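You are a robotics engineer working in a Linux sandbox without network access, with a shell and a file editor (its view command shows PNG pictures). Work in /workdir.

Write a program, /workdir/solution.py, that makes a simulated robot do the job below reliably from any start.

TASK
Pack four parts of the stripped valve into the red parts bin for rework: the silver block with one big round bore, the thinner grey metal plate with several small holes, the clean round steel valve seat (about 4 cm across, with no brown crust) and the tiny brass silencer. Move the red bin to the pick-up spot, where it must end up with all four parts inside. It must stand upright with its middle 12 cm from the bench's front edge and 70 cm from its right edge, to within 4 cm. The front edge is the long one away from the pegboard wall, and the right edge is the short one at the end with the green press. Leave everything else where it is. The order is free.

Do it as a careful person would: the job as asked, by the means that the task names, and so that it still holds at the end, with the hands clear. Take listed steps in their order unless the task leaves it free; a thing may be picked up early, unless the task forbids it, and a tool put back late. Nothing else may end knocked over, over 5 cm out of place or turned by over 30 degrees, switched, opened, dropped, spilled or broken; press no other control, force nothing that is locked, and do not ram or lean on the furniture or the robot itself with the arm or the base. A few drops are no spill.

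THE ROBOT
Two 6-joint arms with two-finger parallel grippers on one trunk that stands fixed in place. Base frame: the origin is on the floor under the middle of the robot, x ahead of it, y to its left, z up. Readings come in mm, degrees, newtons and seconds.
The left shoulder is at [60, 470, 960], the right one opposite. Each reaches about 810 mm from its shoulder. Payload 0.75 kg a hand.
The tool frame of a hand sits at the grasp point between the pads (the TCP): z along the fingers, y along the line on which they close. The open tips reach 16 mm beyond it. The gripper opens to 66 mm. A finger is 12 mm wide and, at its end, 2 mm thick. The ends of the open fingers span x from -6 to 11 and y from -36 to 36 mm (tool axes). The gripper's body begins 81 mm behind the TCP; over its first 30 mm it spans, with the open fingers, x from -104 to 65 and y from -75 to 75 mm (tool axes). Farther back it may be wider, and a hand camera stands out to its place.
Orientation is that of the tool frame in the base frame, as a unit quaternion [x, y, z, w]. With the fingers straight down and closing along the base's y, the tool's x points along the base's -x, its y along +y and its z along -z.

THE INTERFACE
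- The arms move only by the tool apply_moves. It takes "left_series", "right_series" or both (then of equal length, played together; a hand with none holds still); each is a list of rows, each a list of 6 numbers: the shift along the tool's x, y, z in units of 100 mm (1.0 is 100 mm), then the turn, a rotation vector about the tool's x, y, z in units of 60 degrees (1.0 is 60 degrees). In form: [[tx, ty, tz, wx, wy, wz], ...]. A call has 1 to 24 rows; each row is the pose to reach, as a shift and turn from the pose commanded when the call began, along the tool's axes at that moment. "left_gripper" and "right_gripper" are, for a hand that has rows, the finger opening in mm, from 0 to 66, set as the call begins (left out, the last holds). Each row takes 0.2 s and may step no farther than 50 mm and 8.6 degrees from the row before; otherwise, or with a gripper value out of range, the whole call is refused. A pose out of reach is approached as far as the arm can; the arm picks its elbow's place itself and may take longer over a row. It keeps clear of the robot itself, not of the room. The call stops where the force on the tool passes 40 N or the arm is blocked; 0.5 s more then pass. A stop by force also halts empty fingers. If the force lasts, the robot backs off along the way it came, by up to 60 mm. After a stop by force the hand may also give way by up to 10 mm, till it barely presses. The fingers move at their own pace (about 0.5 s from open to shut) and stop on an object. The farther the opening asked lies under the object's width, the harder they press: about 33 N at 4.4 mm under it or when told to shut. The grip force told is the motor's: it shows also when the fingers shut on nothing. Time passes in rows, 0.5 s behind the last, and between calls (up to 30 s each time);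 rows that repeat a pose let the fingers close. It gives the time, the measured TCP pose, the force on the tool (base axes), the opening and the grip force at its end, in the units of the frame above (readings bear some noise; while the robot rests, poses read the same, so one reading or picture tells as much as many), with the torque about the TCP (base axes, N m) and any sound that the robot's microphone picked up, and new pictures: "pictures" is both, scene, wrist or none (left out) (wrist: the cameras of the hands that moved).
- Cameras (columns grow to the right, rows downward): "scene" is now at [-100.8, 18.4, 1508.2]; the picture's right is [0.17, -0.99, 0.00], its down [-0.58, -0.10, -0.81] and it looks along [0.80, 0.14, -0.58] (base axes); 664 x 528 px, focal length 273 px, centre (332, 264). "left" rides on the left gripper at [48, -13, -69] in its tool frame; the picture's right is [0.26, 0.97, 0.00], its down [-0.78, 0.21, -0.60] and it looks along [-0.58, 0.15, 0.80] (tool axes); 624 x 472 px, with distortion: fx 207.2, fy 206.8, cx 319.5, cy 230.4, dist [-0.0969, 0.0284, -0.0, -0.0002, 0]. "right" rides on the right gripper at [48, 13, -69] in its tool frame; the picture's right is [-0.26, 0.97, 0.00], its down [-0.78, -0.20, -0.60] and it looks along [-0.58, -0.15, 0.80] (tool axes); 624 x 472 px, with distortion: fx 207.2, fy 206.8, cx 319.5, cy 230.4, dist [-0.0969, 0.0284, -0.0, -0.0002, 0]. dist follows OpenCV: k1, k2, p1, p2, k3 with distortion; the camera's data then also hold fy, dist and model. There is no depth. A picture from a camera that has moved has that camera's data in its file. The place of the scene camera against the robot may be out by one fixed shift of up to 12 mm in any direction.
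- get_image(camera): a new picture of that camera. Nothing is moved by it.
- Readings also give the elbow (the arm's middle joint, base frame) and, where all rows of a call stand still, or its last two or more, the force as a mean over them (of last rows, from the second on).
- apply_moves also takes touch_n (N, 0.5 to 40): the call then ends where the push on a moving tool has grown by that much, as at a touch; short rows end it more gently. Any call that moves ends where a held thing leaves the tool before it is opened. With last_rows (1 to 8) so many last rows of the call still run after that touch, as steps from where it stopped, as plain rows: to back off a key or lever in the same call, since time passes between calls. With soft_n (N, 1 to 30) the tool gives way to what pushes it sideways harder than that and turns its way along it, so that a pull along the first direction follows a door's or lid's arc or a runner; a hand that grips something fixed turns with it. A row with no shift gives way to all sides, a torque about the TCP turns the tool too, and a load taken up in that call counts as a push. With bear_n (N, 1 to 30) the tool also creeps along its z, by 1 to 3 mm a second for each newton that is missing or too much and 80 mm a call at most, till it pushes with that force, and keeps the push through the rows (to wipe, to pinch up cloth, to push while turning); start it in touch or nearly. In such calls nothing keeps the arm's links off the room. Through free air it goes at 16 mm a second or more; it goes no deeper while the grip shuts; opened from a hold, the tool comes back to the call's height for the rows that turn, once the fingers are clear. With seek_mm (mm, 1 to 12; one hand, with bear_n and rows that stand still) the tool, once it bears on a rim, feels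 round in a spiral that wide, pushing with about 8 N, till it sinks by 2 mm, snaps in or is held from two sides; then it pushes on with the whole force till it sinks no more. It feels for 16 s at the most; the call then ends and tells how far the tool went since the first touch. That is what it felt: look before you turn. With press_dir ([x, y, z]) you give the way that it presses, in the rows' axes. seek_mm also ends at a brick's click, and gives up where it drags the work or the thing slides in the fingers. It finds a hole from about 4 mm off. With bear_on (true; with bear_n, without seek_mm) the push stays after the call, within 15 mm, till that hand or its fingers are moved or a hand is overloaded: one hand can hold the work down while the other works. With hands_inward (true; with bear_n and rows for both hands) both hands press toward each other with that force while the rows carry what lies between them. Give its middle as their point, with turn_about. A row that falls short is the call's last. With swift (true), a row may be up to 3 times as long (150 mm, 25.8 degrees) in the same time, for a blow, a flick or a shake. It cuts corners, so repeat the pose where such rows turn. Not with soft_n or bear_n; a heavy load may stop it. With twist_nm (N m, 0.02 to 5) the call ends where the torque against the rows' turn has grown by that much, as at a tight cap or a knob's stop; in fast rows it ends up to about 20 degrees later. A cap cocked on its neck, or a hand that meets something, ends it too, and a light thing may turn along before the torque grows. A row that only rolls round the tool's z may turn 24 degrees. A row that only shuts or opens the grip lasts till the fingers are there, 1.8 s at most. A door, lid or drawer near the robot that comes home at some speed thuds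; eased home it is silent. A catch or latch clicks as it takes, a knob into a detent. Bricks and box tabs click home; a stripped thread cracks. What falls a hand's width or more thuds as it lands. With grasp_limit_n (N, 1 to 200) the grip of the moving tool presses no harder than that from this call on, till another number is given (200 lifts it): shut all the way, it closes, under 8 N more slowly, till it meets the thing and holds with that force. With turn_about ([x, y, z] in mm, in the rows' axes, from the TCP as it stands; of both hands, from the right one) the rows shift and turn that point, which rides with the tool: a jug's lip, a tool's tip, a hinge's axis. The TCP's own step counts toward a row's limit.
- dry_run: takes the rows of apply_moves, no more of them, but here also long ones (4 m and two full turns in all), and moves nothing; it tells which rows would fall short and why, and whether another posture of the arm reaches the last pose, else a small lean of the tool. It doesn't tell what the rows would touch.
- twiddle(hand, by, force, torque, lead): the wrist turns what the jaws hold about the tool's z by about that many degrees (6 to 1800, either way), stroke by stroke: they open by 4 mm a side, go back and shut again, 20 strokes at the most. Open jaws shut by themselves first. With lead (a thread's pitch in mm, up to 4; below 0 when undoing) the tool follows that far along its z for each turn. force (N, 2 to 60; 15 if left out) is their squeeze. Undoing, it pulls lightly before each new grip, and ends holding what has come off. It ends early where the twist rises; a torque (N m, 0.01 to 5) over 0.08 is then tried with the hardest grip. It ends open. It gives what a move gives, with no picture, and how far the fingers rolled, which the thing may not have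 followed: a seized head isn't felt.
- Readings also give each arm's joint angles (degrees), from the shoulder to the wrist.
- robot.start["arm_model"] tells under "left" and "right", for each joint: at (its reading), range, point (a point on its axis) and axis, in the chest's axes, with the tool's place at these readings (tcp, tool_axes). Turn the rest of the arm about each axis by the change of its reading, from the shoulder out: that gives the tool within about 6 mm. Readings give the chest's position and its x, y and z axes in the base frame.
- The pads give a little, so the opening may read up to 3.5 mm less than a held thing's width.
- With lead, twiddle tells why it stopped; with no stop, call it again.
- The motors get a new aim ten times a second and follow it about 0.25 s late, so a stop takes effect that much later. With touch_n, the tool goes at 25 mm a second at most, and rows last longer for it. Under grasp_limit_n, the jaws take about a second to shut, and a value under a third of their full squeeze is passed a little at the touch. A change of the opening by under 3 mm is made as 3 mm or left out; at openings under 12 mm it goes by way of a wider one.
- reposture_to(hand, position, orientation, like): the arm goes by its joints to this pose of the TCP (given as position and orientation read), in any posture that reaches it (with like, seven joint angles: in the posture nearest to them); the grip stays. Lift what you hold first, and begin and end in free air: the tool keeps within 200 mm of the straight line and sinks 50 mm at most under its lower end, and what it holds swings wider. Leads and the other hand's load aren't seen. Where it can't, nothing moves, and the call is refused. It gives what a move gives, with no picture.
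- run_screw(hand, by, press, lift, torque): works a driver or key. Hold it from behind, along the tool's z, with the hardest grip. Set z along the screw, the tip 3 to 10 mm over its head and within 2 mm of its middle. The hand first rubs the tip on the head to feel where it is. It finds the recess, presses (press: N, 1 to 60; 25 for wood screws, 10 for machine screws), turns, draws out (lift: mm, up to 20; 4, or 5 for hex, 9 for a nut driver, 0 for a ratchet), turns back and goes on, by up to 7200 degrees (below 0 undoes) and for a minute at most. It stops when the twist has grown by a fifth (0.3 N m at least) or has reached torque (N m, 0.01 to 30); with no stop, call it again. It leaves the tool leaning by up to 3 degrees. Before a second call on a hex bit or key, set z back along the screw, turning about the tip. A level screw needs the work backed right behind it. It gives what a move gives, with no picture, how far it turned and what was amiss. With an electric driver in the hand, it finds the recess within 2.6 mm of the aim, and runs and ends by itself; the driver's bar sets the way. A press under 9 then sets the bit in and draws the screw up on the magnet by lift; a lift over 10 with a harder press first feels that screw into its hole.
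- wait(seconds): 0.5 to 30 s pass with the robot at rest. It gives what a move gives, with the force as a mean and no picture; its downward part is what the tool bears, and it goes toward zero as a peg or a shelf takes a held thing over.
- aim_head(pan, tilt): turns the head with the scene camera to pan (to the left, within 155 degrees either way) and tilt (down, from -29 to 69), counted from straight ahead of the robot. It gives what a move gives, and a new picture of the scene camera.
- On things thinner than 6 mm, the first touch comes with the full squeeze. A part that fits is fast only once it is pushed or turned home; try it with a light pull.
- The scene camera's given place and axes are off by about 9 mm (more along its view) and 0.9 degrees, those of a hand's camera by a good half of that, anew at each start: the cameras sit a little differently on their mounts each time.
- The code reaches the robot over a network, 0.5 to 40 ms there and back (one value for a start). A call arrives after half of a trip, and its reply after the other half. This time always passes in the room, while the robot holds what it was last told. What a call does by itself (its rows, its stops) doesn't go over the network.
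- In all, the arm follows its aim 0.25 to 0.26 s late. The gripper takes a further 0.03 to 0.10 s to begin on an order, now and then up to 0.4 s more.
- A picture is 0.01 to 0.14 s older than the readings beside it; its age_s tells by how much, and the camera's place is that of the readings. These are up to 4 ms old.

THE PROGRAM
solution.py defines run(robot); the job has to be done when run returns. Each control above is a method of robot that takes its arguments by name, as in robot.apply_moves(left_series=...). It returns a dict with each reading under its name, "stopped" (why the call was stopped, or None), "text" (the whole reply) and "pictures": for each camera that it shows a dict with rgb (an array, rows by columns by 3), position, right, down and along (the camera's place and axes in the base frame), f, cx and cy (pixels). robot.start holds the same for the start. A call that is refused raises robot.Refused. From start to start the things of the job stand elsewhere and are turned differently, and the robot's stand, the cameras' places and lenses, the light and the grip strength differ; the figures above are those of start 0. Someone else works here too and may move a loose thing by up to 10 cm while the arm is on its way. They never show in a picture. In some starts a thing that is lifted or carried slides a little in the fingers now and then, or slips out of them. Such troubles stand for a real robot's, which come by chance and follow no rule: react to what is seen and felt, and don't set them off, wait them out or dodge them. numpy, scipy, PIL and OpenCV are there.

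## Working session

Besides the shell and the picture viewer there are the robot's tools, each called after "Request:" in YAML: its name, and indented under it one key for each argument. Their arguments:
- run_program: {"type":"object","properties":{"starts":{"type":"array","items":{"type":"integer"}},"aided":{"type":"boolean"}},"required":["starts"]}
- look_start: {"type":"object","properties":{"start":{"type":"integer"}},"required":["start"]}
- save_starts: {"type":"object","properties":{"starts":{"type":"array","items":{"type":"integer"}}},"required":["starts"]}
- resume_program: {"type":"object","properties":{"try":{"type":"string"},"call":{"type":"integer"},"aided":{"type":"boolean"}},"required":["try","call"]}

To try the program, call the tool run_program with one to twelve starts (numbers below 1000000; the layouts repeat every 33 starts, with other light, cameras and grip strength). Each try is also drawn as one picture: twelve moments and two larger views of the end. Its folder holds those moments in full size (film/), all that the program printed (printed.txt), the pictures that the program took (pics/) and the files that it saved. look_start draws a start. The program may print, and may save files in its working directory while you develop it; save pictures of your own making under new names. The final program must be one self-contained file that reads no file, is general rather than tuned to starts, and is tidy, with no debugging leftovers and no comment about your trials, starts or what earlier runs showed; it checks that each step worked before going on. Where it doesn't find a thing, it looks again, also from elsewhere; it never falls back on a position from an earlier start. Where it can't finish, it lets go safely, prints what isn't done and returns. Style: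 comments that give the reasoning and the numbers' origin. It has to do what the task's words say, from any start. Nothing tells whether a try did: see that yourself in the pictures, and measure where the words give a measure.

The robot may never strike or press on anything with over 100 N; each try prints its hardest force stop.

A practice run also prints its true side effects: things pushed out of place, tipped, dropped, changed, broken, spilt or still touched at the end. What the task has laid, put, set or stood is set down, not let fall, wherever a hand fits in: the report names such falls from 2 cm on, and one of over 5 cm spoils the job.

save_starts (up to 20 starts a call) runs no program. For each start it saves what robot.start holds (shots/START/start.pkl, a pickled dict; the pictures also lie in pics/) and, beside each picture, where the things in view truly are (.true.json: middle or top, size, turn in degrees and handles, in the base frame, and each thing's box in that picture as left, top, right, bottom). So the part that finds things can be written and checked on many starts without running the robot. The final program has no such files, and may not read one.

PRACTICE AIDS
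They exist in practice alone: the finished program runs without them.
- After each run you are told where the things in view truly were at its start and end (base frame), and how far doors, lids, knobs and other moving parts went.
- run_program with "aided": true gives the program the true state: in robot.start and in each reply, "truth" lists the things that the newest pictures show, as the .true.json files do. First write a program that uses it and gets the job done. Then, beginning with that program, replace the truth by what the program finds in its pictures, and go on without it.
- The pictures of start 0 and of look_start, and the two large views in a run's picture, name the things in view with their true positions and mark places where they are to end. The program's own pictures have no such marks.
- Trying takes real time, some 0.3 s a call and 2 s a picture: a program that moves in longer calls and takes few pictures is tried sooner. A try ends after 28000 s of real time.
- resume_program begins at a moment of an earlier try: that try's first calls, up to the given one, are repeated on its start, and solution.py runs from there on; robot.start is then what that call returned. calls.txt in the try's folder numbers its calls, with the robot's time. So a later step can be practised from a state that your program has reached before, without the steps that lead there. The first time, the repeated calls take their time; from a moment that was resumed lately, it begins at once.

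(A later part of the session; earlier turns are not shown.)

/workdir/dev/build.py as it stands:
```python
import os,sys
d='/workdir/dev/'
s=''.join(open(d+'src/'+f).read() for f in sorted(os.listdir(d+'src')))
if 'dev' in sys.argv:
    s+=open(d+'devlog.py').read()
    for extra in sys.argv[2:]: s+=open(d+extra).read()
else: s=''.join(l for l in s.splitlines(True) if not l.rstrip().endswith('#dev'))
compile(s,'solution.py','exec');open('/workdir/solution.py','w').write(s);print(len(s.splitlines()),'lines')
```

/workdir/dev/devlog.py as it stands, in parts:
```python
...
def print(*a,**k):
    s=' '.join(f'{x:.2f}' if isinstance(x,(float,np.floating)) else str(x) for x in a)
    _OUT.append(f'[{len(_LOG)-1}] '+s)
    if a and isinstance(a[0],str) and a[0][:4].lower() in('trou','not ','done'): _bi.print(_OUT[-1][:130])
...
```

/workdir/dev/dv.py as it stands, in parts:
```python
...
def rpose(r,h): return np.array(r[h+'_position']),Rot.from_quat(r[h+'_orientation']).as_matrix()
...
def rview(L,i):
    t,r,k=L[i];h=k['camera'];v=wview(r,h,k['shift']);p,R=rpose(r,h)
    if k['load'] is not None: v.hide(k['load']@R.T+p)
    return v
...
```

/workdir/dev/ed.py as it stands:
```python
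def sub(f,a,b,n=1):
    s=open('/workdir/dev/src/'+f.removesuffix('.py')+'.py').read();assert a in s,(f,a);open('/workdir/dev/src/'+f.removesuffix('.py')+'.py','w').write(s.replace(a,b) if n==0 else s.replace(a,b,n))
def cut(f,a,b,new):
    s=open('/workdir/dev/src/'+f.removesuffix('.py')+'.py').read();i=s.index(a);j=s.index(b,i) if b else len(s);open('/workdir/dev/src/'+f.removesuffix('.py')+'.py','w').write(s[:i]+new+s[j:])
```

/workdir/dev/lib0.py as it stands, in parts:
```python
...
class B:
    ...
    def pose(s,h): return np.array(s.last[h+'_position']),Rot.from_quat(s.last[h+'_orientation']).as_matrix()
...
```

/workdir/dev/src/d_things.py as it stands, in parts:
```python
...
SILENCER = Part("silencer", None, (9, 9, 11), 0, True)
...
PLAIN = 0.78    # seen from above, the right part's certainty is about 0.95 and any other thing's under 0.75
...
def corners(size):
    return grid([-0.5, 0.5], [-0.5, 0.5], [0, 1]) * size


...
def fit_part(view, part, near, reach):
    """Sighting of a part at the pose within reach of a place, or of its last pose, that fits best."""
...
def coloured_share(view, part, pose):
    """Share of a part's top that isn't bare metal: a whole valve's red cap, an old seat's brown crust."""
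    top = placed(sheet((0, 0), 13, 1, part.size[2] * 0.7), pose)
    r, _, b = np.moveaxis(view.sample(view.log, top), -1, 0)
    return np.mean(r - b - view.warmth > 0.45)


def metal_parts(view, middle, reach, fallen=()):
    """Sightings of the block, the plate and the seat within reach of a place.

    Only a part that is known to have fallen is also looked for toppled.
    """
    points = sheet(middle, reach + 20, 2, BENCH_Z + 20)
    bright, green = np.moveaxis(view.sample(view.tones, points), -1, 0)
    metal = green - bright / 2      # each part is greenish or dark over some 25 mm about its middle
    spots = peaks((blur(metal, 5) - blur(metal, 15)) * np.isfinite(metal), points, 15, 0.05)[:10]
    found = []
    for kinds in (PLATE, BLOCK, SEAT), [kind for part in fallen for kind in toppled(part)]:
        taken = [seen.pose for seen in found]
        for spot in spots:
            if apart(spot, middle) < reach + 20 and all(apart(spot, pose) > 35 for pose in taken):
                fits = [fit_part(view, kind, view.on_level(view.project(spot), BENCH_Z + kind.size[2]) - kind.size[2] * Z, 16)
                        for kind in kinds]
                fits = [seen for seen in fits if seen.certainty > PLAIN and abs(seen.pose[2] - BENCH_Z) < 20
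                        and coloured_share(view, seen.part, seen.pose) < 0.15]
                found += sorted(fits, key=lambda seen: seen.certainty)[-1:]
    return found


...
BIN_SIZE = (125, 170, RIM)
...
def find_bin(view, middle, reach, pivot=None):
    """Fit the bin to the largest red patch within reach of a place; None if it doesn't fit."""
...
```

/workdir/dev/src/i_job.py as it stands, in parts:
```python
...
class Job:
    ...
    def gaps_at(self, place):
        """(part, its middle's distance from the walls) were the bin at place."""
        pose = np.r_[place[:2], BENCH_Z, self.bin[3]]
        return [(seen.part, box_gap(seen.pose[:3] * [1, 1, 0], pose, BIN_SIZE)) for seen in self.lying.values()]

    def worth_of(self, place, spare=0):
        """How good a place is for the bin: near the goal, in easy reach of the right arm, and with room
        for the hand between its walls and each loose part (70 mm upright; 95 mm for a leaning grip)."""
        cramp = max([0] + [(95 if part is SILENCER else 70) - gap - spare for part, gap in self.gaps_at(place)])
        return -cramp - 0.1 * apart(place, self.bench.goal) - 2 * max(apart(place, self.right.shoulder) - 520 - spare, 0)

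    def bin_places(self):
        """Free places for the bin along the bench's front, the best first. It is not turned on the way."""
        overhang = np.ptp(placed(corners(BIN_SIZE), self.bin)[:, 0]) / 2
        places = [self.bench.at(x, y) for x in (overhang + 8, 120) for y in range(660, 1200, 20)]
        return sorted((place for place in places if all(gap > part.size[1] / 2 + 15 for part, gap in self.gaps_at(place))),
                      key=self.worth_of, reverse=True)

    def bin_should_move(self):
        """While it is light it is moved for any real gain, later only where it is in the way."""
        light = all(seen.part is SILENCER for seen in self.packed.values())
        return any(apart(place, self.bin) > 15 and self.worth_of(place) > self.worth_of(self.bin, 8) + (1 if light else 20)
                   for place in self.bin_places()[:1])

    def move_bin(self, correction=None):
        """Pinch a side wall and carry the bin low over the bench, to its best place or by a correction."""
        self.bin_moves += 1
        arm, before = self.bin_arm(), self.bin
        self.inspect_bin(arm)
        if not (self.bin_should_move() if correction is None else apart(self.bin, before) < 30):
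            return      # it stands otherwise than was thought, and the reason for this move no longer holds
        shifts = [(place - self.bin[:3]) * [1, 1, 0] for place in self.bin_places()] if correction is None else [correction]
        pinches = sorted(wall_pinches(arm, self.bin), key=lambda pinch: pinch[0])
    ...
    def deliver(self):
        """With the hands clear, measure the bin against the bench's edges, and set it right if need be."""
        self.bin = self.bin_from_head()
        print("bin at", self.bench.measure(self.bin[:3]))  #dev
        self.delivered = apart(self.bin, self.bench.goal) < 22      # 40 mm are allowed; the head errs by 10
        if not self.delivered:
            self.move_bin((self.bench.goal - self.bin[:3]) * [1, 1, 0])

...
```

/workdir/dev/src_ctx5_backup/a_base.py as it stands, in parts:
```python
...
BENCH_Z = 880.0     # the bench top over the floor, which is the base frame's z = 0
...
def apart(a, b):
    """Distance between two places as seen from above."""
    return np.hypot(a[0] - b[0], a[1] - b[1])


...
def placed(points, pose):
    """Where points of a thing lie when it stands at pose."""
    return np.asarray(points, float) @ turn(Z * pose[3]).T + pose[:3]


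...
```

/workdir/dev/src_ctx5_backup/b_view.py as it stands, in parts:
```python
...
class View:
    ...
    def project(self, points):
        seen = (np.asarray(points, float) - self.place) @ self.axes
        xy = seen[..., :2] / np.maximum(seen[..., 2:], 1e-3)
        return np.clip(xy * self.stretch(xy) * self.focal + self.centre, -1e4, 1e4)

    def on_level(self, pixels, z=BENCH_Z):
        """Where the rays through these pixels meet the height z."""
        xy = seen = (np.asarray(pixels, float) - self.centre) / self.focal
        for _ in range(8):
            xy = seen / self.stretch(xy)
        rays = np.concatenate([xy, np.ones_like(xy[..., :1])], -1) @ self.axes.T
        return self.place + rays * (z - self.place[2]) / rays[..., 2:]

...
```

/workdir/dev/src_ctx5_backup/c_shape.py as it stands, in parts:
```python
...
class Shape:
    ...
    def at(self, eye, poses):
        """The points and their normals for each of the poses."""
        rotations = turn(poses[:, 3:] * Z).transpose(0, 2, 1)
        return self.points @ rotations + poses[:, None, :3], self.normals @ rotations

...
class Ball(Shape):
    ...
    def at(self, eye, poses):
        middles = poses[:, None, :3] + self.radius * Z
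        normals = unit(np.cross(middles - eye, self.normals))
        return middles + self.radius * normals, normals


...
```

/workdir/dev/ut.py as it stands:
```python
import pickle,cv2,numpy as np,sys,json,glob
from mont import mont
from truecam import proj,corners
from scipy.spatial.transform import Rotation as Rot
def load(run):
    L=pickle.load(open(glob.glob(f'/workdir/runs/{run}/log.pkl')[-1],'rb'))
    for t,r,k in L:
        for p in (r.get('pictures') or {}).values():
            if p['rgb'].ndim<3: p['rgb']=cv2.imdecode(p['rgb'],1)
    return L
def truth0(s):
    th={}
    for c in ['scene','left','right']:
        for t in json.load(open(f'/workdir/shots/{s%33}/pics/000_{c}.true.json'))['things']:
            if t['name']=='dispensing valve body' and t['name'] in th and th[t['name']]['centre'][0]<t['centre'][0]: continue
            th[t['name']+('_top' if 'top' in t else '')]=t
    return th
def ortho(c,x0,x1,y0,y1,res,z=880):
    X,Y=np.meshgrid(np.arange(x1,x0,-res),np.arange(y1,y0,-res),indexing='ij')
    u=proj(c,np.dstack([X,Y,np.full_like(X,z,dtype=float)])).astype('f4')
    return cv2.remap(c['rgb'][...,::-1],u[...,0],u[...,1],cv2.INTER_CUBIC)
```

```bash
cd /workdir/dev; cat > t_b.py <<'EOF'
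from dv import *
import dv
L=load('022_start63');ims=[]
for i in (546,):
    v=rview(L,i);p,R=rpose(L[i][1],L[i][2]['camera']);print(L[i][0],L[i][2]['camera'],L[i][2]['bin'])
    f=find_bin(v,L[i][2]['bin'],120,p);print(f)
EOF
python t_b.py
```

```text
fetch/locate/view_of/look left [ 414.7 -142.5  884.    63.2]
None
```

```bash
cd /workdir/dev; python build.py; awk 'length>120 {print FILENAME":"FNR": "length": "$0}' src/*.py | grep -v "#dev"; python -m pyflakes ../solution.py 2>&1 | head; python build.py dev
```

```text
1461 lines
src/d_things.py:101: 126:                 fits = [fit_part(view, kind, view.on_level(view.project(spot), BENCH_Z + kind.size[2]) - kind.size[2] * Z, 16)
src/i_job.py:90: 123:             if name not in names and (not known or apart(known.pose, seen.pose) < 130 or seen.certainty > known.certainty):
src/i_job.py:149: 121:         return -cramp - 0.1 * apart(place, self.bench.goal) - 2 * max(apart(place, self.right.shoulder) - 520 - spare, 0)
src/i_job.py:155: 123:         return sorted((place for place in places if all(gap > part.size[1] / 2 + 15 for part, gap in self.gaps_at(place))),
src/i_job.py:161: 123:         return any(apart(place, self.bin) > 15 and self.worth_of(place) > self.worth_of(self.bin, 8) + (1 if light else 20)
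src/i_job.py:171: 124:         shifts = [(place - self.bin[:3]) * [1, 1, 0] for place in self.bin_places()] if correction is None else [correction]
src/i_job.py:512: 123:         return f"Not done: {'; '.join(undone)}." if undone else "Done: the bin is at the pick-up spot with all four parts."
python3.13: No module named pyflakes
1507 lines
```

```bash
cd /workdir/dev; cat > e.py <<'EOF'
from ed import *
cut('d_things','            if apart(spot, middle) < reach + 20 and all(','    return found','''            if apart(spot, middle) > reach + 20 or any(apart(spot, pose) < 35 for pose in taken):
                continue
            tops = [view.on_level(view.project(spot), BENCH_Z + kind.size[2]) for kind in kinds]
            fits = [fit_part(view, kind, np.r_[top[:2], BENCH_Z], 16) for kind, top in zip(kinds, tops)]
            fits = [seen for seen in fits if seen.certainty > PLAIN and abs(seen.pose[2] - BENCH_Z) < 20
                    and coloured_share(view, seen.part, seen.pose) < 0.15]
            found += sorted(fits, key=lambda seen: seen.certainty)[-1:]
''')
sub('i_job','''            if name not in names and (not known or apart(known.pose, seen.pose) < 130 or seen.certainty > known.certainty):
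''','''            # Farther from its known place than it can have been moved, only a plainer sighting counts.
            credible = not known or apart(known.pose, seen.pose) < 130 or seen.certainty > known.certainty
            if credible and name not in names:
''')
cut('i_job','    def worth_of','    def move_bin','''    def worth_of(self, place, spare=0):
        """How good a place is for the bin; its present place is given some mm to spare, lest it be moved to and fro.

        Good is near the goal, in easy reach of the right arm, and with room for the hand between
        the walls and each loose part (70 mm upright; 95 mm for the silencer's leaning grip).
        """
        cramp = max([0] + [(95 if part is SILENCER else 70) - gap - spare for part, gap in self.gaps_at(place)])
        stretch = max(apart(place, self.right.shoulder) - 520 - spare, 0)
        return -cramp - 2 * stretch - 0.1 * apart(place, self.bench.goal)

    def bin_places(self):
        """Free places for the bin along the bench's front, the best first. It is not turned on the way."""
        at_edge = np.ptp(placed(corners(BIN_SIZE), self.bin)[:, 0]) / 2 + 8
        places = [self.bench.at(x, y) for x in (at_edge, 120) for y in range(660, 1200, 20)]
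        free = [place for place in places if all(gap > part.size[1] / 2 + 15 for part, gap in self.gaps_at(place))]
        return sorted(free, key=self.worth_of, reverse=True)

    def bin_should_move(self):
        """While it is light it is moved for any real gain, later only where it is in the way."""
        light = all(seen.part is SILENCER for seen in self.packed.values())
        to_beat = self.worth_of(self.bin, spare=8) + (1 if light else 20)
        return any(apart(place, self.bin) > 15 and self.worth_of(place) > to_beat for place in self.bin_places()[:1])

''')
sub('i_job','''        shifts = [(place - self.bin[:3]) * [1, 1, 0] for place in self.bin_places()] if correction is None else [correction]
''','''        shifts = [place - self.bin[:3] for place in self.bin_places()] if correction is None else [correction]
        shifts = [shift * [1, 1, 0] for shift in shifts]
''')
sub('i_job','self.move_bin((self.bench.goal - self.bin[:3]) * [1, 1, 0])','self.move_bin(self.bench.goal - self.bin[:3])')
sub('i_job','''        return f"Not done: {'; '.join(undone)}." if undone else "Done: the bin is at the pick-up spot with all four parts."
''','''        return f"Not done: {'; '.join(undone)}." if undone else "Done: the full bin is at the pick-up spot."
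''')
EOF
python e.py; awk 'length>120 {print FILENAME":"FNR": "length": "$0}' src/*.py | grep -v "#dev"; python build.py dev
```

```text
1515 lines
```

Request:
run_program:
  starts: [31,64,67,71,72,74,76,79,81,83,85,96]
  aided: true

```text
start 31: the program ran to its end; ended at 811 s after 612 calls; force stops 0; side effects: none; picture: runs/023_start31/film.png
truly, at the start (base frame, mm): valve seat middle [374.0, 192.0, 899.0], turned 104.0 degrees; rework bin top [345.0, -21.0, 884.0], turned -110.0 degrees; brass silencer middle [396.0, -242.0, 886.0], turned 162.0 degrees; cylinder block middle [391.0, 135.0, 894.0], turned -89.0 degrees; manifold plate middle [317.0, 296.0, 888.0], turned 156.0 degrees; rework bin middle [345.0, -21.0, 920.0], turned -110.0 degrees; workbench top top [580.0, 100.0, 880.0], turned -90.0 degrees; dust cap middle [555.0, -205.0, 948.0], turned -86.0 degrees; dispensing valve body middle [554.0, -205.0, 916.0], turned -86.0 degrees; gland nut middle [603.0, 214.0, 891.0], turned to 0.0 degrees (shut 0.0, open 360.0); dust cap middle [650.0, -210.0, 948.0], turned -97.0 degrees; coil connector middle [609.0, 237.0, 891.0], turned -88.0 degrees
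truly, at the end (base frame, mm): valve seat middle [589.0, 169.0, 898.0], turned 129.0 degrees; rework bin top [372.0, -247.0, 884.0], turned -110.0 degrees; cylinder block middle [383.0, -233.0, 898.0], turned -19.0 degrees; manifold plate middle [332.0, -234.0, 892.0], turned 160.0 degrees; rework bin middle [372.0, -247.0, 920.0], turned -110.0 degrees; workbench top top [580.0, 100.0, 880.0], turned -90.0 degrees; test record slip middle [325.0, -766.0, 881.0], its own corners [[275.0, -732.0, 880.0], [275.0, -800.0, 880.0], [375.0, -800.0, 880.0], [375.0, -732.0, 880.0]], 100% lying open; blue rag middle [379.0, -593.0, 881.0], its own corners [[241.0, -476.0, 881.0], [257.0, -714.0, 881.0], [500.0, -702.0, 881.0], [485.0, -464.0, 882.0]], 100% lying open; test record slip middle [329.0, -838.0, 881.0], its own corners [[279.0, -804.0, 880.0], [279.0, -872.0, 880.0], [379.0, -872.0, 880.0], [379.0, -804.0, 880.0]], 100% lying open; ink pad middle [435.0, -795.0, 886.0], turned -88.0 degrees; test record slip middle [325.0, -910.0, 881.0], its own corners [[275.0, -876.0, 880.0], [275.0, -944.0, 881.0], [375.0, -944.0, 880.0], [375.0, -876.0, 880.0]], 100% lying open; rubber stamp middle [440.0, -895.0, 918.0], turned -90.0 degrees; parts scale tare button middle [529.0, 705.0, 899.0], slid to -0.0 (shut 0.0, open 2.0); stem guide block middle [545.0, -730.0, 895.0], turned -82.0 degrees; bronze bush middle [540.0, -815.0, 912.0], slid to 0.0 (shut 0.0, open 10.0); solenoid coil middle [540.0, 575.0, 895.0], turned -80.0 degrees
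truly, parts that move: gland nut turns from 0 (shut) to 360 (open) degrees: 0 at the start, 0 to 0 on the way, 0 at the end; vice jaw slides from 0 (shut) to 80 (open) mm: 0 at the start, 0 to 0 on the way, 0 at the end; vice screw bar turns from 0 (shut) to 200 (open) degrees: 0 at the start, 0 to 0 on the way, 0 at the end; bronze bush slides from 0 (shut) to 10 (open) mm: 0 at the start, 0 to 0 on the way, 0 at the end; parts scale tare button slides from 0 (shut) to 2 (open) mm: -0 at the start, -0 to -0 on the way, -0 at the end; coil tester switch turns from -25 (shut) to 25 (open) degrees: -25 at the start, -25 to -25 on the way, -25 at the end; measure button slides from 0 (shut) to 3 (open) mm: -0 at the start, -0 to -0 on the way, -0 at the end; clamp pad slides from 0 (shut) to 3 (open) mm: -0 at the start, -0 to -0 on the way, -0 at the end
[220] Trouble: the plate is no longer under the hand
[454] Trouble: the seat slipped out
[465] Trouble: the seat is not where it was
[612] Not done: the seat is not in the bin.

start 64: the program ran to its end; ended at 571 s after 471 calls; force stops 0; side effects: none; picture: runs/023_start64/film.png
truly, at the start (base frame, mm): valve seat middle [374.0, 192.0, 899.0], turned 104.0 degrees; rework bin top [345.0, -21.0, 884.0], turned -110.0 degrees; brass silencer middle [396.0, -242.0, 886.0], turned 162.0 degrees; cylinder block middle [391.0, 135.0, 894.0], turned -89.0 degrees; manifold plate middle [317.0, 296.0, 888.0], turned 156.0 degrees; rework bin middle [345.0, -21.0, 920.0], turned -110.0 degrees; workbench top top [580.0, 100.0, 880.0], turned -90.0 degrees; dust cap middle [555.0, -205.0, 948.0], turned -86.0 degrees; dispensing valve body middle [554.0, -205.0, 916.0], turned -86.0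 degrees; gland nut middle [603.0, 214.0, 891.0], turned to 0.0 degrees (shut 0.0, open 360.0); dust cap middle [650.0, -210.0, 948.0], turned -97.0 degrees; coil connector middle [609.0, 237.0, 891.0], turned -88.0 degrees
truly, at the end (base frame, mm): valve seat middle [405.0, -255.0, 903.0], turned 7.0 degrees; rework bin top [364.0, -233.0, 884.0], turned -112.0 degrees; cylinder block middle [376.0, -219.0, 898.0], turned 158.0 degrees; manifold plate middle [325.0, -217.0, 892.0], turned 158.0 degrees; rework bin middle [364.0, -233.0, 920.0], turned -112.0 degrees; workbench top top [580.0, 100.0, 880.0], turned -90.0 degrees; test record slip middle [325.0, -766.0, 881.0], its own corners [[275.0, -732.0, 880.0], [275.0, -800.0, 880.0], [375.0, -800.0, 880.0], [375.0, -732.0, 880.0]], 100% lying open; blue rag middle [379.0, -593.0, 881.0], its own corners [[241.0, -476.0, 881.0], [257.0, -714.0, 881.0], [500.0, -702.0, 881.0], [485.0, -464.0, 882.0]], 100% lying open; test record slip middle [329.0, -838.0, 881.0], its own corners [[279.0, -804.0, 880.0], [279.0, -872.0, 880.0], [379.0, -872.0, 880.0], [379.0, -804.0, 880.0]], 100% lying open; ink pad middle [435.0, -795.0, 886.0], turned -88.0 degrees; test record slip middle [325.0, -910.0, 881.0], its own corners [[275.0, -876.0, 880.0], [275.0, -944.0, 881.0], [375.0, -944.0, 880.0], [375.0, -876.0, 880.0]], 100% lying open; rubber stamp middle [440.0, -895.0, 918.0], turned -90.0 degrees; stem guide block middle [545.0, -730.0, 895.0], turned -82.0 degrees; solenoid coil middle [540.0, 575.0, 895.0], turned -80.0 degrees; bronze bush middle [540.0, -815.0, 912.0], slid to 0.0 (shut 0.0, open 10.0); stem guide block middle [540.0, -815.0, 895.0], turned -96.0 degrees
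truly, parts that move: gland nut turns from 0 (shut) to 360 (open) degrees: 0 at the start, 0 to 0 on the way, 0 at the end; vice jaw slides from 0 (shut) to 80 (open) mm: 0 at the start, 0 to 0 on the way, 0 at the end; parts scale tare button slides from 0 (shut) to 2 (open) mm: -0 at the start, -0 to -0 on the way, -0 at the end; bronze bush slides from 0 (shut) to 10 (open) mm: 0 at the start, 0 to 0 on the way, 0 at the end; coil tester switch turns from -25 (shut) to 25 (open) degrees: -25 at the start, -25 to -25 on the way, -25 at the end; measure button slides from 0 (shut) to 3 (open) mm: -0 at the start, -0 to -0 on the way, -0 at the end; clamp pad slides from 0 (shut) to 3 (open) mm: -0 at the start, -0 to -0 on the way, -0 at the end; clamp bar turns from -3 (shut) to 90 (open) degrees: 82 at the start, 82 to 82 on the way, 82 at the end
[34] Trouble: the bin is no longer under the hand
[471] Done: the full bin is at the pick-up spot.

start 67: the program ran to its end; ended at 522 s after 424 calls; force stops 0; side effects: none; picture: runs/023_start67/film.png
truly, at the start (base frame, mm): valve seat middle [467.0, 209.0, 899.0], turned 124.0 degrees; rework bin top [377.0, -85.0, 884.0], turned 111.0 degrees; cylinder block middle [382.0, 53.0, 894.0], turned 39.0 degrees; manifold plate middle [408.0, 156.0, 888.0], turned 174.0 degrees; rework bin middle [377.0, -85.0, 920.0], turned 111.0 degrees; workbench top top [580.0, 50.0, 880.0], turned -90.0 degrees; coil tester switch middle [528.0, 425.0, 892.0], turned to -25.0 degrees (shut -25.0, open 25.0); solenoid coil middle [540.0, 525.0, 895.0], turned -80.0 degrees; measure button middle [565.0, 355.0, 918.0], slid to -0.0 (shut 0.0, open 3.0); dust cap middle [555.0, -255.0, 948.0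], turned -86.0 degrees; parts scale tare button middle [529.0, 655.0, 899.0], slid to -0.0 (shut 0.0, open 2.0); coil tester middle [585.0, 394.0, 902.0], turned -90.0 degrees; solenoid coil middle [595.0, 530.0, 895.0], turned -98.0 degrees; dispensing valve body middle [554.0, -255.0, 916.0], turned -86.0 degrees; solenoid coil middle [650.0, 520.0, 895.0], turned -86.0 degrees; grease brush middle [600.0, 285.0, 883.0], turned 2.0 degrees
truly, at the end (base frame, mm): valve seat middle [313.0, -307.0, 903.0], turned -130.0 degrees; rework bin top [361.0, -296.0, 884.0], turned 111.0 degrees; cylinder block middle [359.0, -317.0, 898.0], turned 21.0 degrees; manifold plate middle [398.0, -282.0, 892.0], turned -158.0 degrees; rework bin middle [361.0, -296.0, 920.0], turned 111.0 degrees; workbench top top [580.0, 50.0, 880.0], turned -90.0 degrees; test record slip middle [325.0, -816.0, 881.0], its own corners [[275.0, -782.0, 880.0], [275.0, -850.0, 880.0], [375.0, -850.0, 880.0], [375.0, -782.0, 880.0]], 100% lying open; blue rag middle [379.0, -643.0, 881.0], its own corners [[241.0, -526.0, 881.0], [257.0, -764.0, 881.0], [500.0, -752.0, 881.0], [485.0, -514.0, 882.0]], 100% lying open; test record slip middle [329.0, -888.0, 881.0], its own corners [[279.0, -854.0, 880.0], [279.0, -922.0, 880.0], [379.0, -922.0, 880.0], [379.0, -854.0, 880.0]], 100% lying open; ink pad middle [435.0, -845.0, 886.0], turned -88.0 degrees; test record slip middle [325.0, -960.0, 881.0], its own corners [[275.0, -926.0, 880.0], [275.0, -994.0, 881.0], [375.0, -994.0, 880.0], [375.0, -926.0, 880.0]], 100% lying open; rubber stamp middle [440.0, -945.0, 918.0], turned -90.0 degrees; stem guide block middle [545.0, -780.0, 895.0], turned -82.0 degrees; cross screwdriver middle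 [555.0, -620.0, 895.0], turned 86.0 degrees
truly, parts that move: coil tester switch turns from -25 (shut) to 25 (open) degrees: -25 at the start, -25 to -25 on the way, -25 at the end; measure button slides from 0 (shut) to 3 (open) mm: -0 at the start, -0 to -0 on the way, -0 at the end; parts scale tare button slides from 0 (shut) to 2 (open) mm: -0 at the start, -0 to -0 on the way, -0 at the end; vice jaw slides from 0 (shut) to 80 (open) mm: 0 at the start, 0 to 0 on the way, 0 at the end; vice screw bar turns from 0 (shut) to 200 (open) degrees: 0 at the start, 0 to 0 on the way, 0 at the end; gland nut turns from 0 (shut) to 360 (open) degrees: 0 at the start, 0 to 0 on the way, 0 at the end; bronze bush slides from 0 (shut) to 10 (open) mm: 0 at the start, 0 to 0 on the way, 0 at the end; clamp pad slides from 0 (shut) to 3 (open) mm: -0 at the start, -0 to -0 on the way, -0 at the end
[231] Trouble: stopped in row 1 (left hand): the held thing left the tool; the commanded pose is now the measured one
[424] Done: the full bin is at the pick-up spot.

start 71: the program ran to its end; ended at 569 s after 481 calls; force stops 0; side effects: none; picture: runs/023_start71/film.png
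truly, at the start (base frame, mm): valve seat middle [415.0, 171.0, 899.0], turned -9.0 degrees; rework bin top [336.0, -3.0, 884.0], turned 97.0 degrees; brass silencer middle [356.0, -247.0, 886.0], turned 6.0 degrees; cylinder block middle [355.0, 131.0, 894.0], turned 166.0 degrees; manifold plate middle [284.0, 303.0, 888.0], turned 115.0 degrees; rework bin middle [336.0, -3.0, 920.0], turned 97.0 degrees; workbench top top [530.0, 100.0, 880.0], turned -90.0 degrees; dust cap middle [505.0, -205.0, 948.0], turned -86.0 degrees; dispensing valve body middle [504.0, -205.0, 916.0], turned -86.0 degrees; gland nut middle [553.0, 214.0, 891.0], turned to 0.0 degrees (shut 0.0, open 360.0); dust cap middle [600.0, -210.0, 948.0], turned -97.0 degrees; coil connector middle [559.0, 237.0, 891.0], turned -88.0 degrees; dispensing valve body middle [599.0, -210.0, 916.0], turned -97.0 degrees; piston middle [631.0, 121.0, 894.0], turned 96.0 degrees; solenoid valve middle [615.0, 233.0, 891.0], turned -88.0 degrees; hex key middle [495.0, -370.0, 881.0], turned -85.0 degrees
truly, at the end (base frame, mm): valve seat middle [286.0, -244.0, 903.0], turned 92.0 degrees; rework bin top [327.0, -238.0, 884.0], turned 94.0 degrees; cylinder block middle [325.0, -260.0, 898.0], turned -178.0 degrees; manifold plate middle [373.0, -236.0, 892.0], turned 12.0 degrees; rework bin middle [327.0, -238.0, 920.0], turned 94.0 degrees; workbench top top [530.0, 100.0, 880.0], turned -90.0 degrees; test record slip middle [275.0, -766.0, 881.0], its own corners [[225.0, -732.0, 880.0], [225.0, -800.0, 880.0], [325.0, -800.0, 880.0], [325.0, -732.0, 880.0]], 100% lying open; blue rag middle [329.0, -593.0, 881.0], its own corners [[191.0, -476.0, 881.0], [207.0, -714.0, 881.0], [450.0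, -702.0, 881.0], [435.0, -464.0, 882.0]], 100% lying open; test record slip middle [279.0, -838.0, 881.0], its own corners [[229.0, -804.0, 880.0], [229.0, -872.0, 880.0], [329.0, -872.0, 880.0], [329.0, -804.0, 880.0]], 100% lying open; ink pad middle [385.0, -795.0, 886.0], turned -88.0 degrees; test record slip middle [275.0, -910.0, 881.0], its own corners [[225.0, -876.0, 880.0], [225.0, -944.0, 881.0], [325.0, -944.0, 880.0], [325.0, -876.0, 880.0]], 100% lying open; rubber stamp middle [390.0, -895.0, 918.0], turned -90.0 degrees; stem guide block middle [495.0, -730.0, 895.0], turned -82.0 degrees; bronze bush middle [490.0, -815.0, 912.0], slid to 0.0 (shut 0.0, open 10.0); stem guide block middle [490.0, -815.0, 895.0], turned -96.0 degrees; solenoid coil middle [490.0, 575.0, 895.0], turned -80.0 degrees
truly, parts that move: gland nut turns from 0 (shut) to 360 (open) degrees: 0 at the start, 0 to 0 on the way, 0 at the end; vice jaw slides from 0 (shut) to 80 (open) mm: 0 at the start, 0 to 0 on the way, 0 at the end; vice screw bar turns from 0 (shut) to 200 (open) degrees: 0 at the start, 0 to 0 on the way, 0 at the end; coil tester switch turns from -25 (shut) to 25 (open) degrees: -25 at the start, -25 to -25 on the way, -25 at the end; bronze bush slides from 0 (shut) to 10 (open) mm: 0 at the start, 0 to 0 on the way, 0 at the end; parts scale tare button slides from 0 (shut) to 2 (open) mm: -0 at the start, -0 to -0 on the way, -0 at the end; measure button slides from 0 (shut) to 3 (open) mm: -0 at the start, -0 to -0 on the way, -0 at the end; clamp pad slides from 0 (shut) to 3 (open) mm: -0 at the start, -0 to -0 on the way, -0 at the end
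[77] Trouble: the silencer is no longer under the hand
[481] Done: the full bin is at the pick-up spot.

start 72: the program ran to its end; ended at 595 s after 498 calls; force stops 0; side effects: none; picture: runs/023_start72/film.png
truly, at the start (base frame, mm): valve seat middle [426.0, 71.0, 899.0], turned -156.0 degrees; rework bin top [426.0, -63.0, 884.0], turned 96.0 degrees; cylinder block middle [299.0, 56.0, 894.0], turned -84.0 degrees; manifold plate middle [362.0, 300.0, 888.0], turned -27.0 degrees; rework bin middle [426.0, -63.0, 920.0], turned 96.0 degrees; workbench top top [580.0, 50.0, 880.0], turned -90.0 degrees; dust cap middle [555.0, -255.0, 948.0], turned -86.0 degrees; dispensing valve body middle [554.0, -255.0, 916.0], turned -86.0 degrees; gland nut middle [603.0, 164.0, 891.0], turned to 0.0 degrees (shut 0.0, open 360.0); coil connector middle [609.0, 187.0, 891.0], turned -88.0 degrees
truly, at the end (base frame, mm): valve seat middle [321.0, -296.0, 904.0], turned -36.0 degrees; rework bin top [368.0, -297.0, 884.0], turned 98.0 degrees; cylinder block middle [364.0, -316.0, 898.0], turned -172.0 degrees; manifold plate middle [412.0, -291.0, 892.0], turned 8.0 degrees; rework bin middle [368.0, -297.0, 920.0], turned 98.0 degrees; workbench top top [580.0, 50.0, 880.0], turned -90.0 degrees; blue rag middle [379.0, -643.0, 881.0], its own corners [[241.0, -526.0, 881.0], [257.0, -764.0, 881.0], [500.0, -752.0, 881.0], [485.0, -515.0, 882.0]], 100% lying open; test record slip middle [325.0, -816.0, 881.0], its own corners [[275.0, -782.0, 880.0], [275.0, -850.0, 880.0], [375.0, -850.0, 880.0], [375.0, -782.0, 880.0]], 100% lying open; test record slip middle [329.0, -888.0, 881.0], its own corners [[279.0, -854.0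, 880.0], [279.0, -922.0, 880.0], [379.0, -922.0, 880.0], [379.0, -854.0, 880.0]], 100% lying open; ink pad middle [435.0, -845.0, 886.0], turned -88.0 degrees; test record slip middle [325.0, -960.0, 881.0], its own corners [[275.0, -926.0, 880.0], [275.0, -994.0, 881.0], [375.0, -994.0, 880.0], [375.0, -926.0, 880.0]], 100% lying open; rubber stamp middle [440.0, -945.0, 918.0], turned -90.0 degrees; stem guide block middle [545.0, -780.0, 895.0], turned -82.0 degrees; cross screwdriver middle [555.0, -620.0, 895.0], turned 86.0 degrees; solenoid coil middle [540.0, 525.0, 895.0], turned -80.0 degrees
truly, parts that move: gland nut turns from 0 (shut) to 360 (open) degrees: 0 at the start, 0 to 0 on the way, 0 at the end; vice jaw slides from 0 (shut) to 80 (open) mm: 0 at the start, 0 to 0 on the way, 0 at the end; parts scale tare button slides from 0 (shut) to 2 (open) mm: -0 at the start, -0 to -0 on the way, -0 at the end; bronze bush slides from 0 (shut) to 10 (open) mm: 0 at the start, 0 to 0 on the way, 0 at the end; coil tester switch turns from -25 (shut) to 25 (open) degrees: -25 at the start, -25 to -25 on the way, -25 at the end; measure button slides from 0 (shut) to 3 (open) mm: -0 at the start, -0 to -0 on the way, -0 at the end; gauge lifting lever turns from 0 (shut) to 48 (open) degrees: -0 at the start, -0 to -0 on the way, -0 at the end; clamp pad slides from 0 (shut) to 3 (open) mm: -0 at the start, -0 to -0 on the way, -0 at the end
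[379] Trouble: stopped in row 8 (left hand): the held thing left the tool; the commanded pose is now the measured one
[498] Done: the full bin is at the pick-up spot.

start 74: the program ran to its end; ended at 570 s after 477 calls; force stops 0; side effects: none; picture: runs/023_start74/film.png
truly, at the start (base frame, mm): valve seat middle [422.0, 49.0, 899.0], turned -167.0 degrees; rework bin top [326.0, -168.0, 884.0], turned 160.0 degrees; cylinder block middle [255.0, 167.0, 894.0], turned -30.0 degrees; manifold plate middle [368.0, 165.0, 888.0], turned 11.0 degrees; rework bin middle [326.0, -168.0, 920.0], turned 160.0 degrees; workbench top top [530.0, 50.0, 880.0], turned -90.0 degrees; dust cap middle [505.0, -255.0, 948.0], turned -86.0 degrees; dispensing valve body middle [504.0, -255.0, 916.0], turned -86.0 degrees; dust cap middle [600.0, -260.0, 948.0], turned -97.0 degrees; gland nut middle [553.0, 164.0, 891.0], turned to 0.0 degrees (shut 0.0, open 360.0); dispensing valve body middle [599.0, -260.0, 916.0], turned -97.0 degrees; coil connector middle [559.0, 187.0, 891.0], turned -88.0 degrees; grease brush middle [550.0, 285.0, 883.0], turned 2.0 degrees; solenoid valve middle [615.0, 183.0, 891.0], turned -88.0 degrees; piston middle [631.0, 71.0, 894.0], turned 96.0 degrees; dust cap middle [695.0, -250.0, 948.0], turned -87.0 degrees
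truly, at the end (base frame, mm): valve seat middle [312.0, -339.0, 903.0], turned 20.0 degrees; cylinder block middle [348.0, -305.0, 898.0], turned -101.0 degrees; manifold plate middle [337.0, -255.0, 892.0], turned -96.0 degrees; rework bin middle [329.0, -296.0, 920.0], turned 167.0 degrees; workbench top top [530.0, 50.0, 880.0], turned -90.0 degrees; blue rag middle [329.0, -643.0, 881.0], its own corners [[191.0, -526.0, 881.0], [207.0, -764.0, 881.0], [450.0, -752.0, 881.0], [435.0, -514.0, 882.0]], 100% lying open; test record slip middle [275.0, -816.0, 881.0], its own corners [[225.0, -782.0, 880.0], [225.0, -850.0, 880.0], [325.0, -850.0, 880.0], [325.0, -782.0, 880.0]], 100% lying open; test record slip middle [279.0, -888.0, 881.0], its own corners [[229.0, -854.0, 880.0], [229.0, -922.0, 880.0], [329.0, -922.0, 880.0], [329.0, -854.0, 880.0]], 100% lying open; parts scale tare button middle [479.0, 655.0, 899.0], slid to -0.0 (shut 0.0, open 2.0); ink pad middle [385.0, -845.0, 886.0], turned -88.0 degrees; test record slip middle [275.0, -960.0, 881.0], its own corners [[225.0, -926.0, 880.0], [225.0, -994.0, 881.0], [325.0, -994.0, 880.0], [325.0, -926.0, 880.0]], 100% lying open; solenoid coil middle [490.0, 525.0, 895.0], turned -80.0 degrees; rubber stamp middle [390.0, -945.0, 918.0], turned -90.0 degrees; stem guide block middle [495.0, -780.0, 895.0], turned -82.0 degrees; cross screwdriver middle [505.0, -620.0, 895.0], turned 86.0 degrees; bronze bush middle [490.0, -865.0, 912.0], slid to 0.0 (shut 0.0, open 10.0)
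truly, parts that move: gland nut turns from 0 (shut) to 360 (open) degrees: 0 at the start, 0 to 0 on the way, 0 at the end; vice jaw slides from 0 (shut) to 80 (open) mm: 0 at the start, 0 to 0 on the way, 0 at the end; clamp pad slides from 0 (shut) to 3 (open) mm: -0 at the start, -0 to -0 on the way, -0 at the end; bronze bush slides from 0 (shut) to 10 (open) mm: 0 at the start, 0 to 0 on the way, 0 at the end; parts scale tare button slides from 0 (shut) to 2 (open) mm: -0 at the start, -0 to -0 on the way, -0 at the end; coil tester switch turns from -25 (shut) to 25 (open) degrees: -25 at the start, -25 to -25 on the way, -25 at the end; measure button slides from 0 (shut) to 3 (open) mm: -0 at the start, -0 to -0 on the way, -0 at the end; clamp bar turns from -3 (shut) to 90 (open) degrees: 82 at the start, 82 to 82 on the way, 82 at the end
[477] Done: the full bin is at the pick-up spot.

start 76: the program ran to its end; ended at 688 s after 571 calls; force stops 0; side effects: none; picture: runs/023_start76/film.png
truly, at the start (base frame, mm): valve seat middle [450.0, 150.0, 899.0], turned -149.0 degrees; rework bin top [350.0, -70.0, 884.0], turned 77.0 degrees; cylinder block middle [229.0, 149.0, 894.0], turned -175.0 degrees; manifold plate middle [424.0, 215.0, 888.0], turned 83.0 degrees; rework bin middle [350.0, -70.0, 920.0], turned 77.0 degrees; workbench top top [530.0, 100.0, 880.0], turned -90.0 degrees; dust cap middle [505.0, -205.0, 948.0], turned -86.0 degrees; dispensing valve body middle [504.0, -205.0, 916.0], turned -86.0 degrees; dust cap middle [600.0, -210.0, 948.0], turned -97.0 degrees; gland nut middle [553.0, 214.0, 891.0], turned to 0.0 degrees (shut 0.0, open 360.0); coil connector middle [559.0, 237.0, 891.0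], turned -88.0 degrees; dispensing valve body middle [599.0, -210.0, 916.0], turned -97.0 degrees; hex key middle [495.0, -370.0, 881.0], turned -85.0 degrees; piston middle [631.0, 121.0, 894.0], turned 96.0 degrees; solenoid valve middle [615.0, 233.0, 891.0], turned -88.0 degrees
truly, at the end (base frame, mm): valve seat middle [271.0, -240.0, 903.0], turned 109.0 degrees; rework bin top [318.0, -254.0, 884.0], turned 79.0 degrees; cylinder block middle [308.0, -271.0, 898.0], turned 169.0 degrees; manifold plate middle [358.0, -262.0, 892.0], turned -12.0 degrees; rework bin middle [318.0, -254.0, 920.0], turned 79.0 degrees; workbench top top [530.0, 100.0, 880.0], turned -90.0 degrees; test record slip middle [275.0, -766.0, 881.0], its own corners [[225.0, -732.0, 880.0], [225.0, -800.0, 880.0], [325.0, -800.0, 880.0], [325.0, -732.0, 880.0]], 100% lying open; blue rag middle [329.0, -593.0, 881.0], its own corners [[191.0, -476.0, 881.0], [207.0, -714.0, 881.0], [450.0, -702.0, 881.0], [435.0, -464.0, 882.0]], 100% lying open; test record slip middle [279.0, -838.0, 881.0], its own corners [[229.0, -804.0, 880.0], [229.0, -872.0, 880.0], [329.0, -872.0, 880.0], [329.0, -804.0, 880.0]], 100% lying open; ink pad middle [385.0, -795.0, 886.0], turned -88.0 degrees; test record slip middle [275.0, -910.0, 881.0], its own corners [[225.0, -876.0, 880.0], [225.0, -944.0, 881.0], [325.0, -944.0, 880.0], [325.0, -876.0, 880.0]], 100% lying open; rubber stamp middle [390.0, -895.0, 918.0], turned -90.0 degrees; stem guide block middle [495.0, -730.0, 895.0], turned -82.0 degrees; bronze bush middle [490.0, -815.0, 912.0], slid to 0.0 (shut 0.0, open 10.0); solenoid coil middle [490.0, 575.0, 895.0], turned -80.0 degrees; stem guide block middle [490.0, -815.0, 895.0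], turned -96.0 degrees
truly, parts that move: gland nut turns from 0 (shut) to 360 (open) degrees: 0 at the start, 0 to 0 on the way, 0 at the end; vice jaw slides from 0 (shut) to 80 (open) mm: 0 at the start, 0 to 0 on the way, 0 at the end; coil tester switch turns from -25 (shut) to 25 (open) degrees: -25 at the start, -25 to -25 on the way, -25 at the end; bronze bush slides from 0 (shut) to 10 (open) mm: 0 at the start, 0 to 0 on the way, 0 at the end; vice screw bar turns from 0 (shut) to 200 (open) degrees: 0 at the start, 0 to 0 on the way, 0 at the end; parts scale tare button slides from 0 (shut) to 2 (open) mm: -0 at the start, -0 to -0 on the way, -0 at the end; clamp pad slides from 0 (shut) to 3 (open) mm: -0 at the start, -0 to -0 on the way, -0 at the end; clamp bar turns from -3 (shut) to 90 (open) degrees: 82 at the start, 82 to 82 on the way, 82 at the end
[374] Trouble: the seat slipped out
[385] Trouble: the seat is not where it was
[500] Trouble: stopped in row 5 (right hand): the held thing left the tool; the commanded pose is now the measured one
[571] Done: the full bin is at the pick-up spot.

start 79: the program ran to its end; ended at 548 s after 453 calls; force stops 0; side effects: none; picture: runs/023_start79/film.png
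truly, at the start (base frame, mm): valve seat middle [536.0, 259.0, 899.0], turned -165.0 degrees; rework bin top [364.0, -40.0, 884.0], turned 158.0 degrees; cylinder block middle [478.0, 184.0, 894.0], turned -168.0 degrees; manifold plate middle [310.0, 265.0, 888.0], turned 16.0 degrees; rework bin middle [364.0, -40.0, 920.0], turned 158.0 degrees; workbench top top [580.0, 100.0, 880.0], turned -90.0 degrees; vice jaw middle [260.0, 960.0, 950.0], slid to 0.0 (shut 0.0, open 80.0); parts scale tare button middle [529.0, 705.0, 899.0], slid to -0.0 (shut 0.0, open 2.0); vice screw bar middle [185.0, 960.0, 926.0], turned to 0.0 degrees (shut 0.0, open 200.0); dust cap middle [555.0, -205.0, 948.0], turned -86.0 degrees; solenoid coil middle [540.0, 575.0, 895.0], turned -80.0 degrees; dispensing valve body middle [554.0, -205.0, 916.0], turned -86.0 degrees; coil tester switch middle [528.0, 475.0, 892.0], turned to -25.0 degrees (shut -25.0, open 25.0); solenoid coil middle [595.0, 580.0, 895.0], turned -98.0 degrees
truly, at the end (base frame, mm): valve seat middle [359.0, -269.0, 903.0], turned -10.0 degrees; cylinder block middle [390.0, -242.0, 898.0], turned 63.0 degrees; manifold plate middle [385.0, -195.0, 892.0], turned -107.0 degrees; rework bin middle [372.0, -239.0, 920.0], turned 160.0 degrees; workbench top top [580.0, 100.0, 880.0], turned -90.0 degrees; test record slip middle [325.0, -766.0, 881.0], its own corners [[275.0, -732.0, 880.0], [275.0, -800.0, 880.0], [375.0, -800.0, 880.0], [375.0, -732.0, 880.0]], 100% lying open; test record slip middle [329.0, -838.0, 881.0], its own corners [[279.0, -804.0, 880.0], [279.0, -872.0, 880.0], [379.0, -872.0, 880.0], [379.0, -804.0, 880.0]], 100% lying open; blue rag middle [379.0, -593.0, 881.0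], its own corners [[241.0, -476.0, 881.0], [257.0, -714.0, 881.0], [500.0, -702.0, 881.0], [485.0, -465.0, 882.0]], 100% lying open; test record slip middle [325.0, -910.0, 881.0], its own corners [[275.0, -876.0, 880.0], [275.0, -944.0, 881.0], [375.0, -944.0, 880.0], [375.0, -876.0, 880.0]], 100% lying open; ink pad middle [435.0, -795.0, 886.0], turned -88.0 degrees; rubber stamp middle [440.0, -895.0, 918.0], turned -90.0 degrees; parts scale tare button middle [529.0, 705.0, 899.0], slid to -0.0 (shut 0.0, open 2.0); solenoid coil middle [540.0, 575.0, 895.0], turned -80.0 degrees; stem guide block middle [545.0, -730.0, 895.0], turned -82.0 degrees; stem guide block middle [540.0, -815.0, 895.0], turned -96.0 degrees
truly, parts that move: vice jaw slides from 0 (shut) to 80 (open) mm: 0 at the start, 0 to 0 on the way, 0 at the end; parts scale tare button slides from 0 (shut) to 2 (open) mm: -0 at the start, -0 to -0 on the way, -0 at the end; vice screw bar turns from 0 (shut) to 200 (open) degrees: 0 at the start, 0 to 0 on the way, 0 at the end; coil tester switch turns from -25 (shut) to 25 (open) degrees: -25 at the start, -25 to -25 on the way, -25 at the end; bronze bush slides from 0 (shut) to 10 (open) mm: 0 at the start, 0 to 0 on the way, 0 at the end; gland nut turns from 0 (shut) to 360 (open) degrees: 0 at the start, 0 to 0 on the way, 0 at the end; measure button slides from 0 (shut) to 3 (open) mm: -0 at the start, -0 to -0 on the way, -0 at the end; clamp pad slides from 0 (shut) to 3 (open) mm: -0 at the start, -0 to -0 on the way, -0 at the end
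[453] Done: the full bin is at the pick-up spot.

start 81: the program ran to its end; ended at 547 s after 451 calls; force stops 0; side effects: none; picture: runs/023_start81/film.png
truly, at the start (base frame, mm): valve seat middle [492.0, 132.0, 899.0], turned -60.0 degrees; rework bin top [336.0, -55.0, 884.0], turned -101.0 degrees; cylinder block middle [413.0, 86.0, 894.0], turned 123.0 degrees; manifold plate middle [435.0, 240.0, 888.0], turned -86.0 degrees; rework bin middle [336.0, -55.0, 920.0], turned -101.0 degrees; workbench top top [580.0, 50.0, 880.0], turned -90.0 degrees; vice jaw middle [260.0, 910.0, 950.0], slid to 0.0 (shut 0.0, open 80.0); dust cap middle [555.0, -255.0, 948.0], turned -86.0 degrees; vice screw bar middle [185.0, 910.0, 926.0], turned to 0.0 degrees (shut 0.0, open 200.0); parts scale tare button middle [529.0, 655.0, 899.0], slid to -0.0 (shut 0.0, open 2.0); dispensing valve body middle [554.0, -255.0, 916.0], turned -86.0 degrees; solenoid coil middle [540.0, 525.0, 895.0], turned -80.0 degrees; dust cap middle [650.0, -260.0, 948.0], turned -97.0 degrees; coil tester switch middle [528.0, 425.0, 892.0], turned to -25.0 degrees (shut -25.0, open 25.0); solenoid coil middle [595.0, 530.0, 895.0], turned -98.0 degrees; dispensing valve body middle [649.0, -260.0, 916.0], turned -97.0 degrees
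truly, at the end (base frame, mm): valve seat middle [402.0, -300.0, 903.0], turned -163.0 degrees; rework bin top [362.0, -288.0, 884.0], turned -101.0 degrees; cylinder block middle [370.0, -271.0, 898.0], turned -11.0 degrees; manifold plate middle [315.0, -283.0, 892.0], turned 175.0 degrees; rework bin middle [362.0, -288.0, 920.0], turned -101.0 degrees; workbench top top [580.0, 50.0, 880.0], turned -90.0 degrees; test record slip middle [325.0, -816.0, 881.0], its own corners [[275.0, -782.0, 880.0], [275.0, -850.0, 880.0], [375.0, -850.0, 880.0], [375.0, -782.0, 880.0]], 100% lying open; blue rag middle [379.0, -643.0, 881.0], its own corners [[241.0, -526.0, 881.0], [257.0, -764.0, 881.0], [500.0, -752.0, 881.0], [485.0, -515.0, 882.0]], 100% lying open; test record slip middle [329.0, -888.0, 881.0], its own corners [[279.0, -854.0, 880.0], [279.0, -922.0, 880.0], [379.0, -922.0, 880.0], [379.0, -854.0, 880.0]], 100% lying open; ink pad middle [435.0, -845.0, 886.0], turned -88.0 degrees; test record slip middle [325.0, -960.0, 881.0], its own corners [[275.0, -926.0, 880.0], [275.0, -994.0, 881.0], [375.0, -994.0, 880.0], [375.0, -926.0, 880.0]], 100% lying open; parts scale tare button middle [529.0, 655.0, 899.0], slid to -0.0 (shut 0.0, open 2.0); rubber stamp middle [440.0, -945.0, 918.0], turned -90.0 degrees; stem guide block middle [545.0, -780.0, 895.0], turned -82.0 degrees; cross screwdriver middle [555.0, -620.0, 895.0], turned 86.0 degrees
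truly, parts that move: vice jaw slides from 0 (shut) to 80 (open) mm: 0 at the start, 0 to 0 on the way, 0 at the end; vice screw bar turns from 0 (shut) to 200 (open) degrees: 0 at the start, 0 to 0 on the way, 0 at the end; parts scale tare button slides from 0 (shut) to 2 (open) mm: -0 at the start, -0 to -0 on the way, -0 at the end; coil tester switch turns from -25 (shut) to 25 (open) degrees: -25 at the start, -25 to -25 on the way, -25 at the end; gland nut turns from 0 (shut) to 360 (open) degrees: 0 at the start, 0 to 0 on the way, 0 at the end; bronze bush slides from 0 (shut) to 10 (open) mm: 0 at the start, 0 to 0 on the way, 0 at the end; measure button slides from 0 (shut) to 3 (open) mm: -0 at the start, -0 to -0 on the way, -0 at the end; clamp pad slides from 0 (shut) to 3 (open) mm: -0 at the start, -0 to -0 on the way, -0 at the end
[451] Done: the full bin is at the pick-up spot.

start 83: the program ran to its end; ended at 570 s after 467 calls; force stops 0; side effects: none; picture: runs/023_start83/film.png
truly, at the start (base frame, mm): valve seat middle [499.0, 112.0, 899.0], turned 53.0 degrees; rework bin top [367.0, -7.0, 884.0], turned -171.0 degrees; cylinder block middle [420.0, 149.0, 894.0], turned -168.0 degrees; manifold plate middle [351.0, 281.0, 888.0], turned 135.0 degrees; rework bin middle [367.0, -7.0, 920.0], turned -171.0 degrees; workbench top top [580.0, 100.0, 880.0], turned -90.0 degrees; vice jaw middle [260.0, 960.0, 950.0], slid to 0.0 (shut 0.0, open 80.0); dust cap middle [555.0, -205.0, 948.0], turned -86.0 degrees; vice screw bar middle [185.0, 960.0, 926.0], turned to 0.0 degrees (shut 0.0, open 200.0); parts scale tare button middle [529.0, 705.0, 899.0], slid to -0.0 (shut 0.0, open 2.0); dispensing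 valve body middle [554.0, -205.0, 916.0], turned -86.0 degrees; solenoid coil middle [540.0, 575.0, 895.0], turned -80.0 degrees; coil tester switch middle [528.0, 475.0, 892.0], turned to -25.0 degrees (shut -25.0, open 25.0); solenoid coil middle [595.0, 580.0, 895.0], turned -98.0 degrees; dust cap middle [650.0, -210.0, 948.0], turned -97.0 degrees
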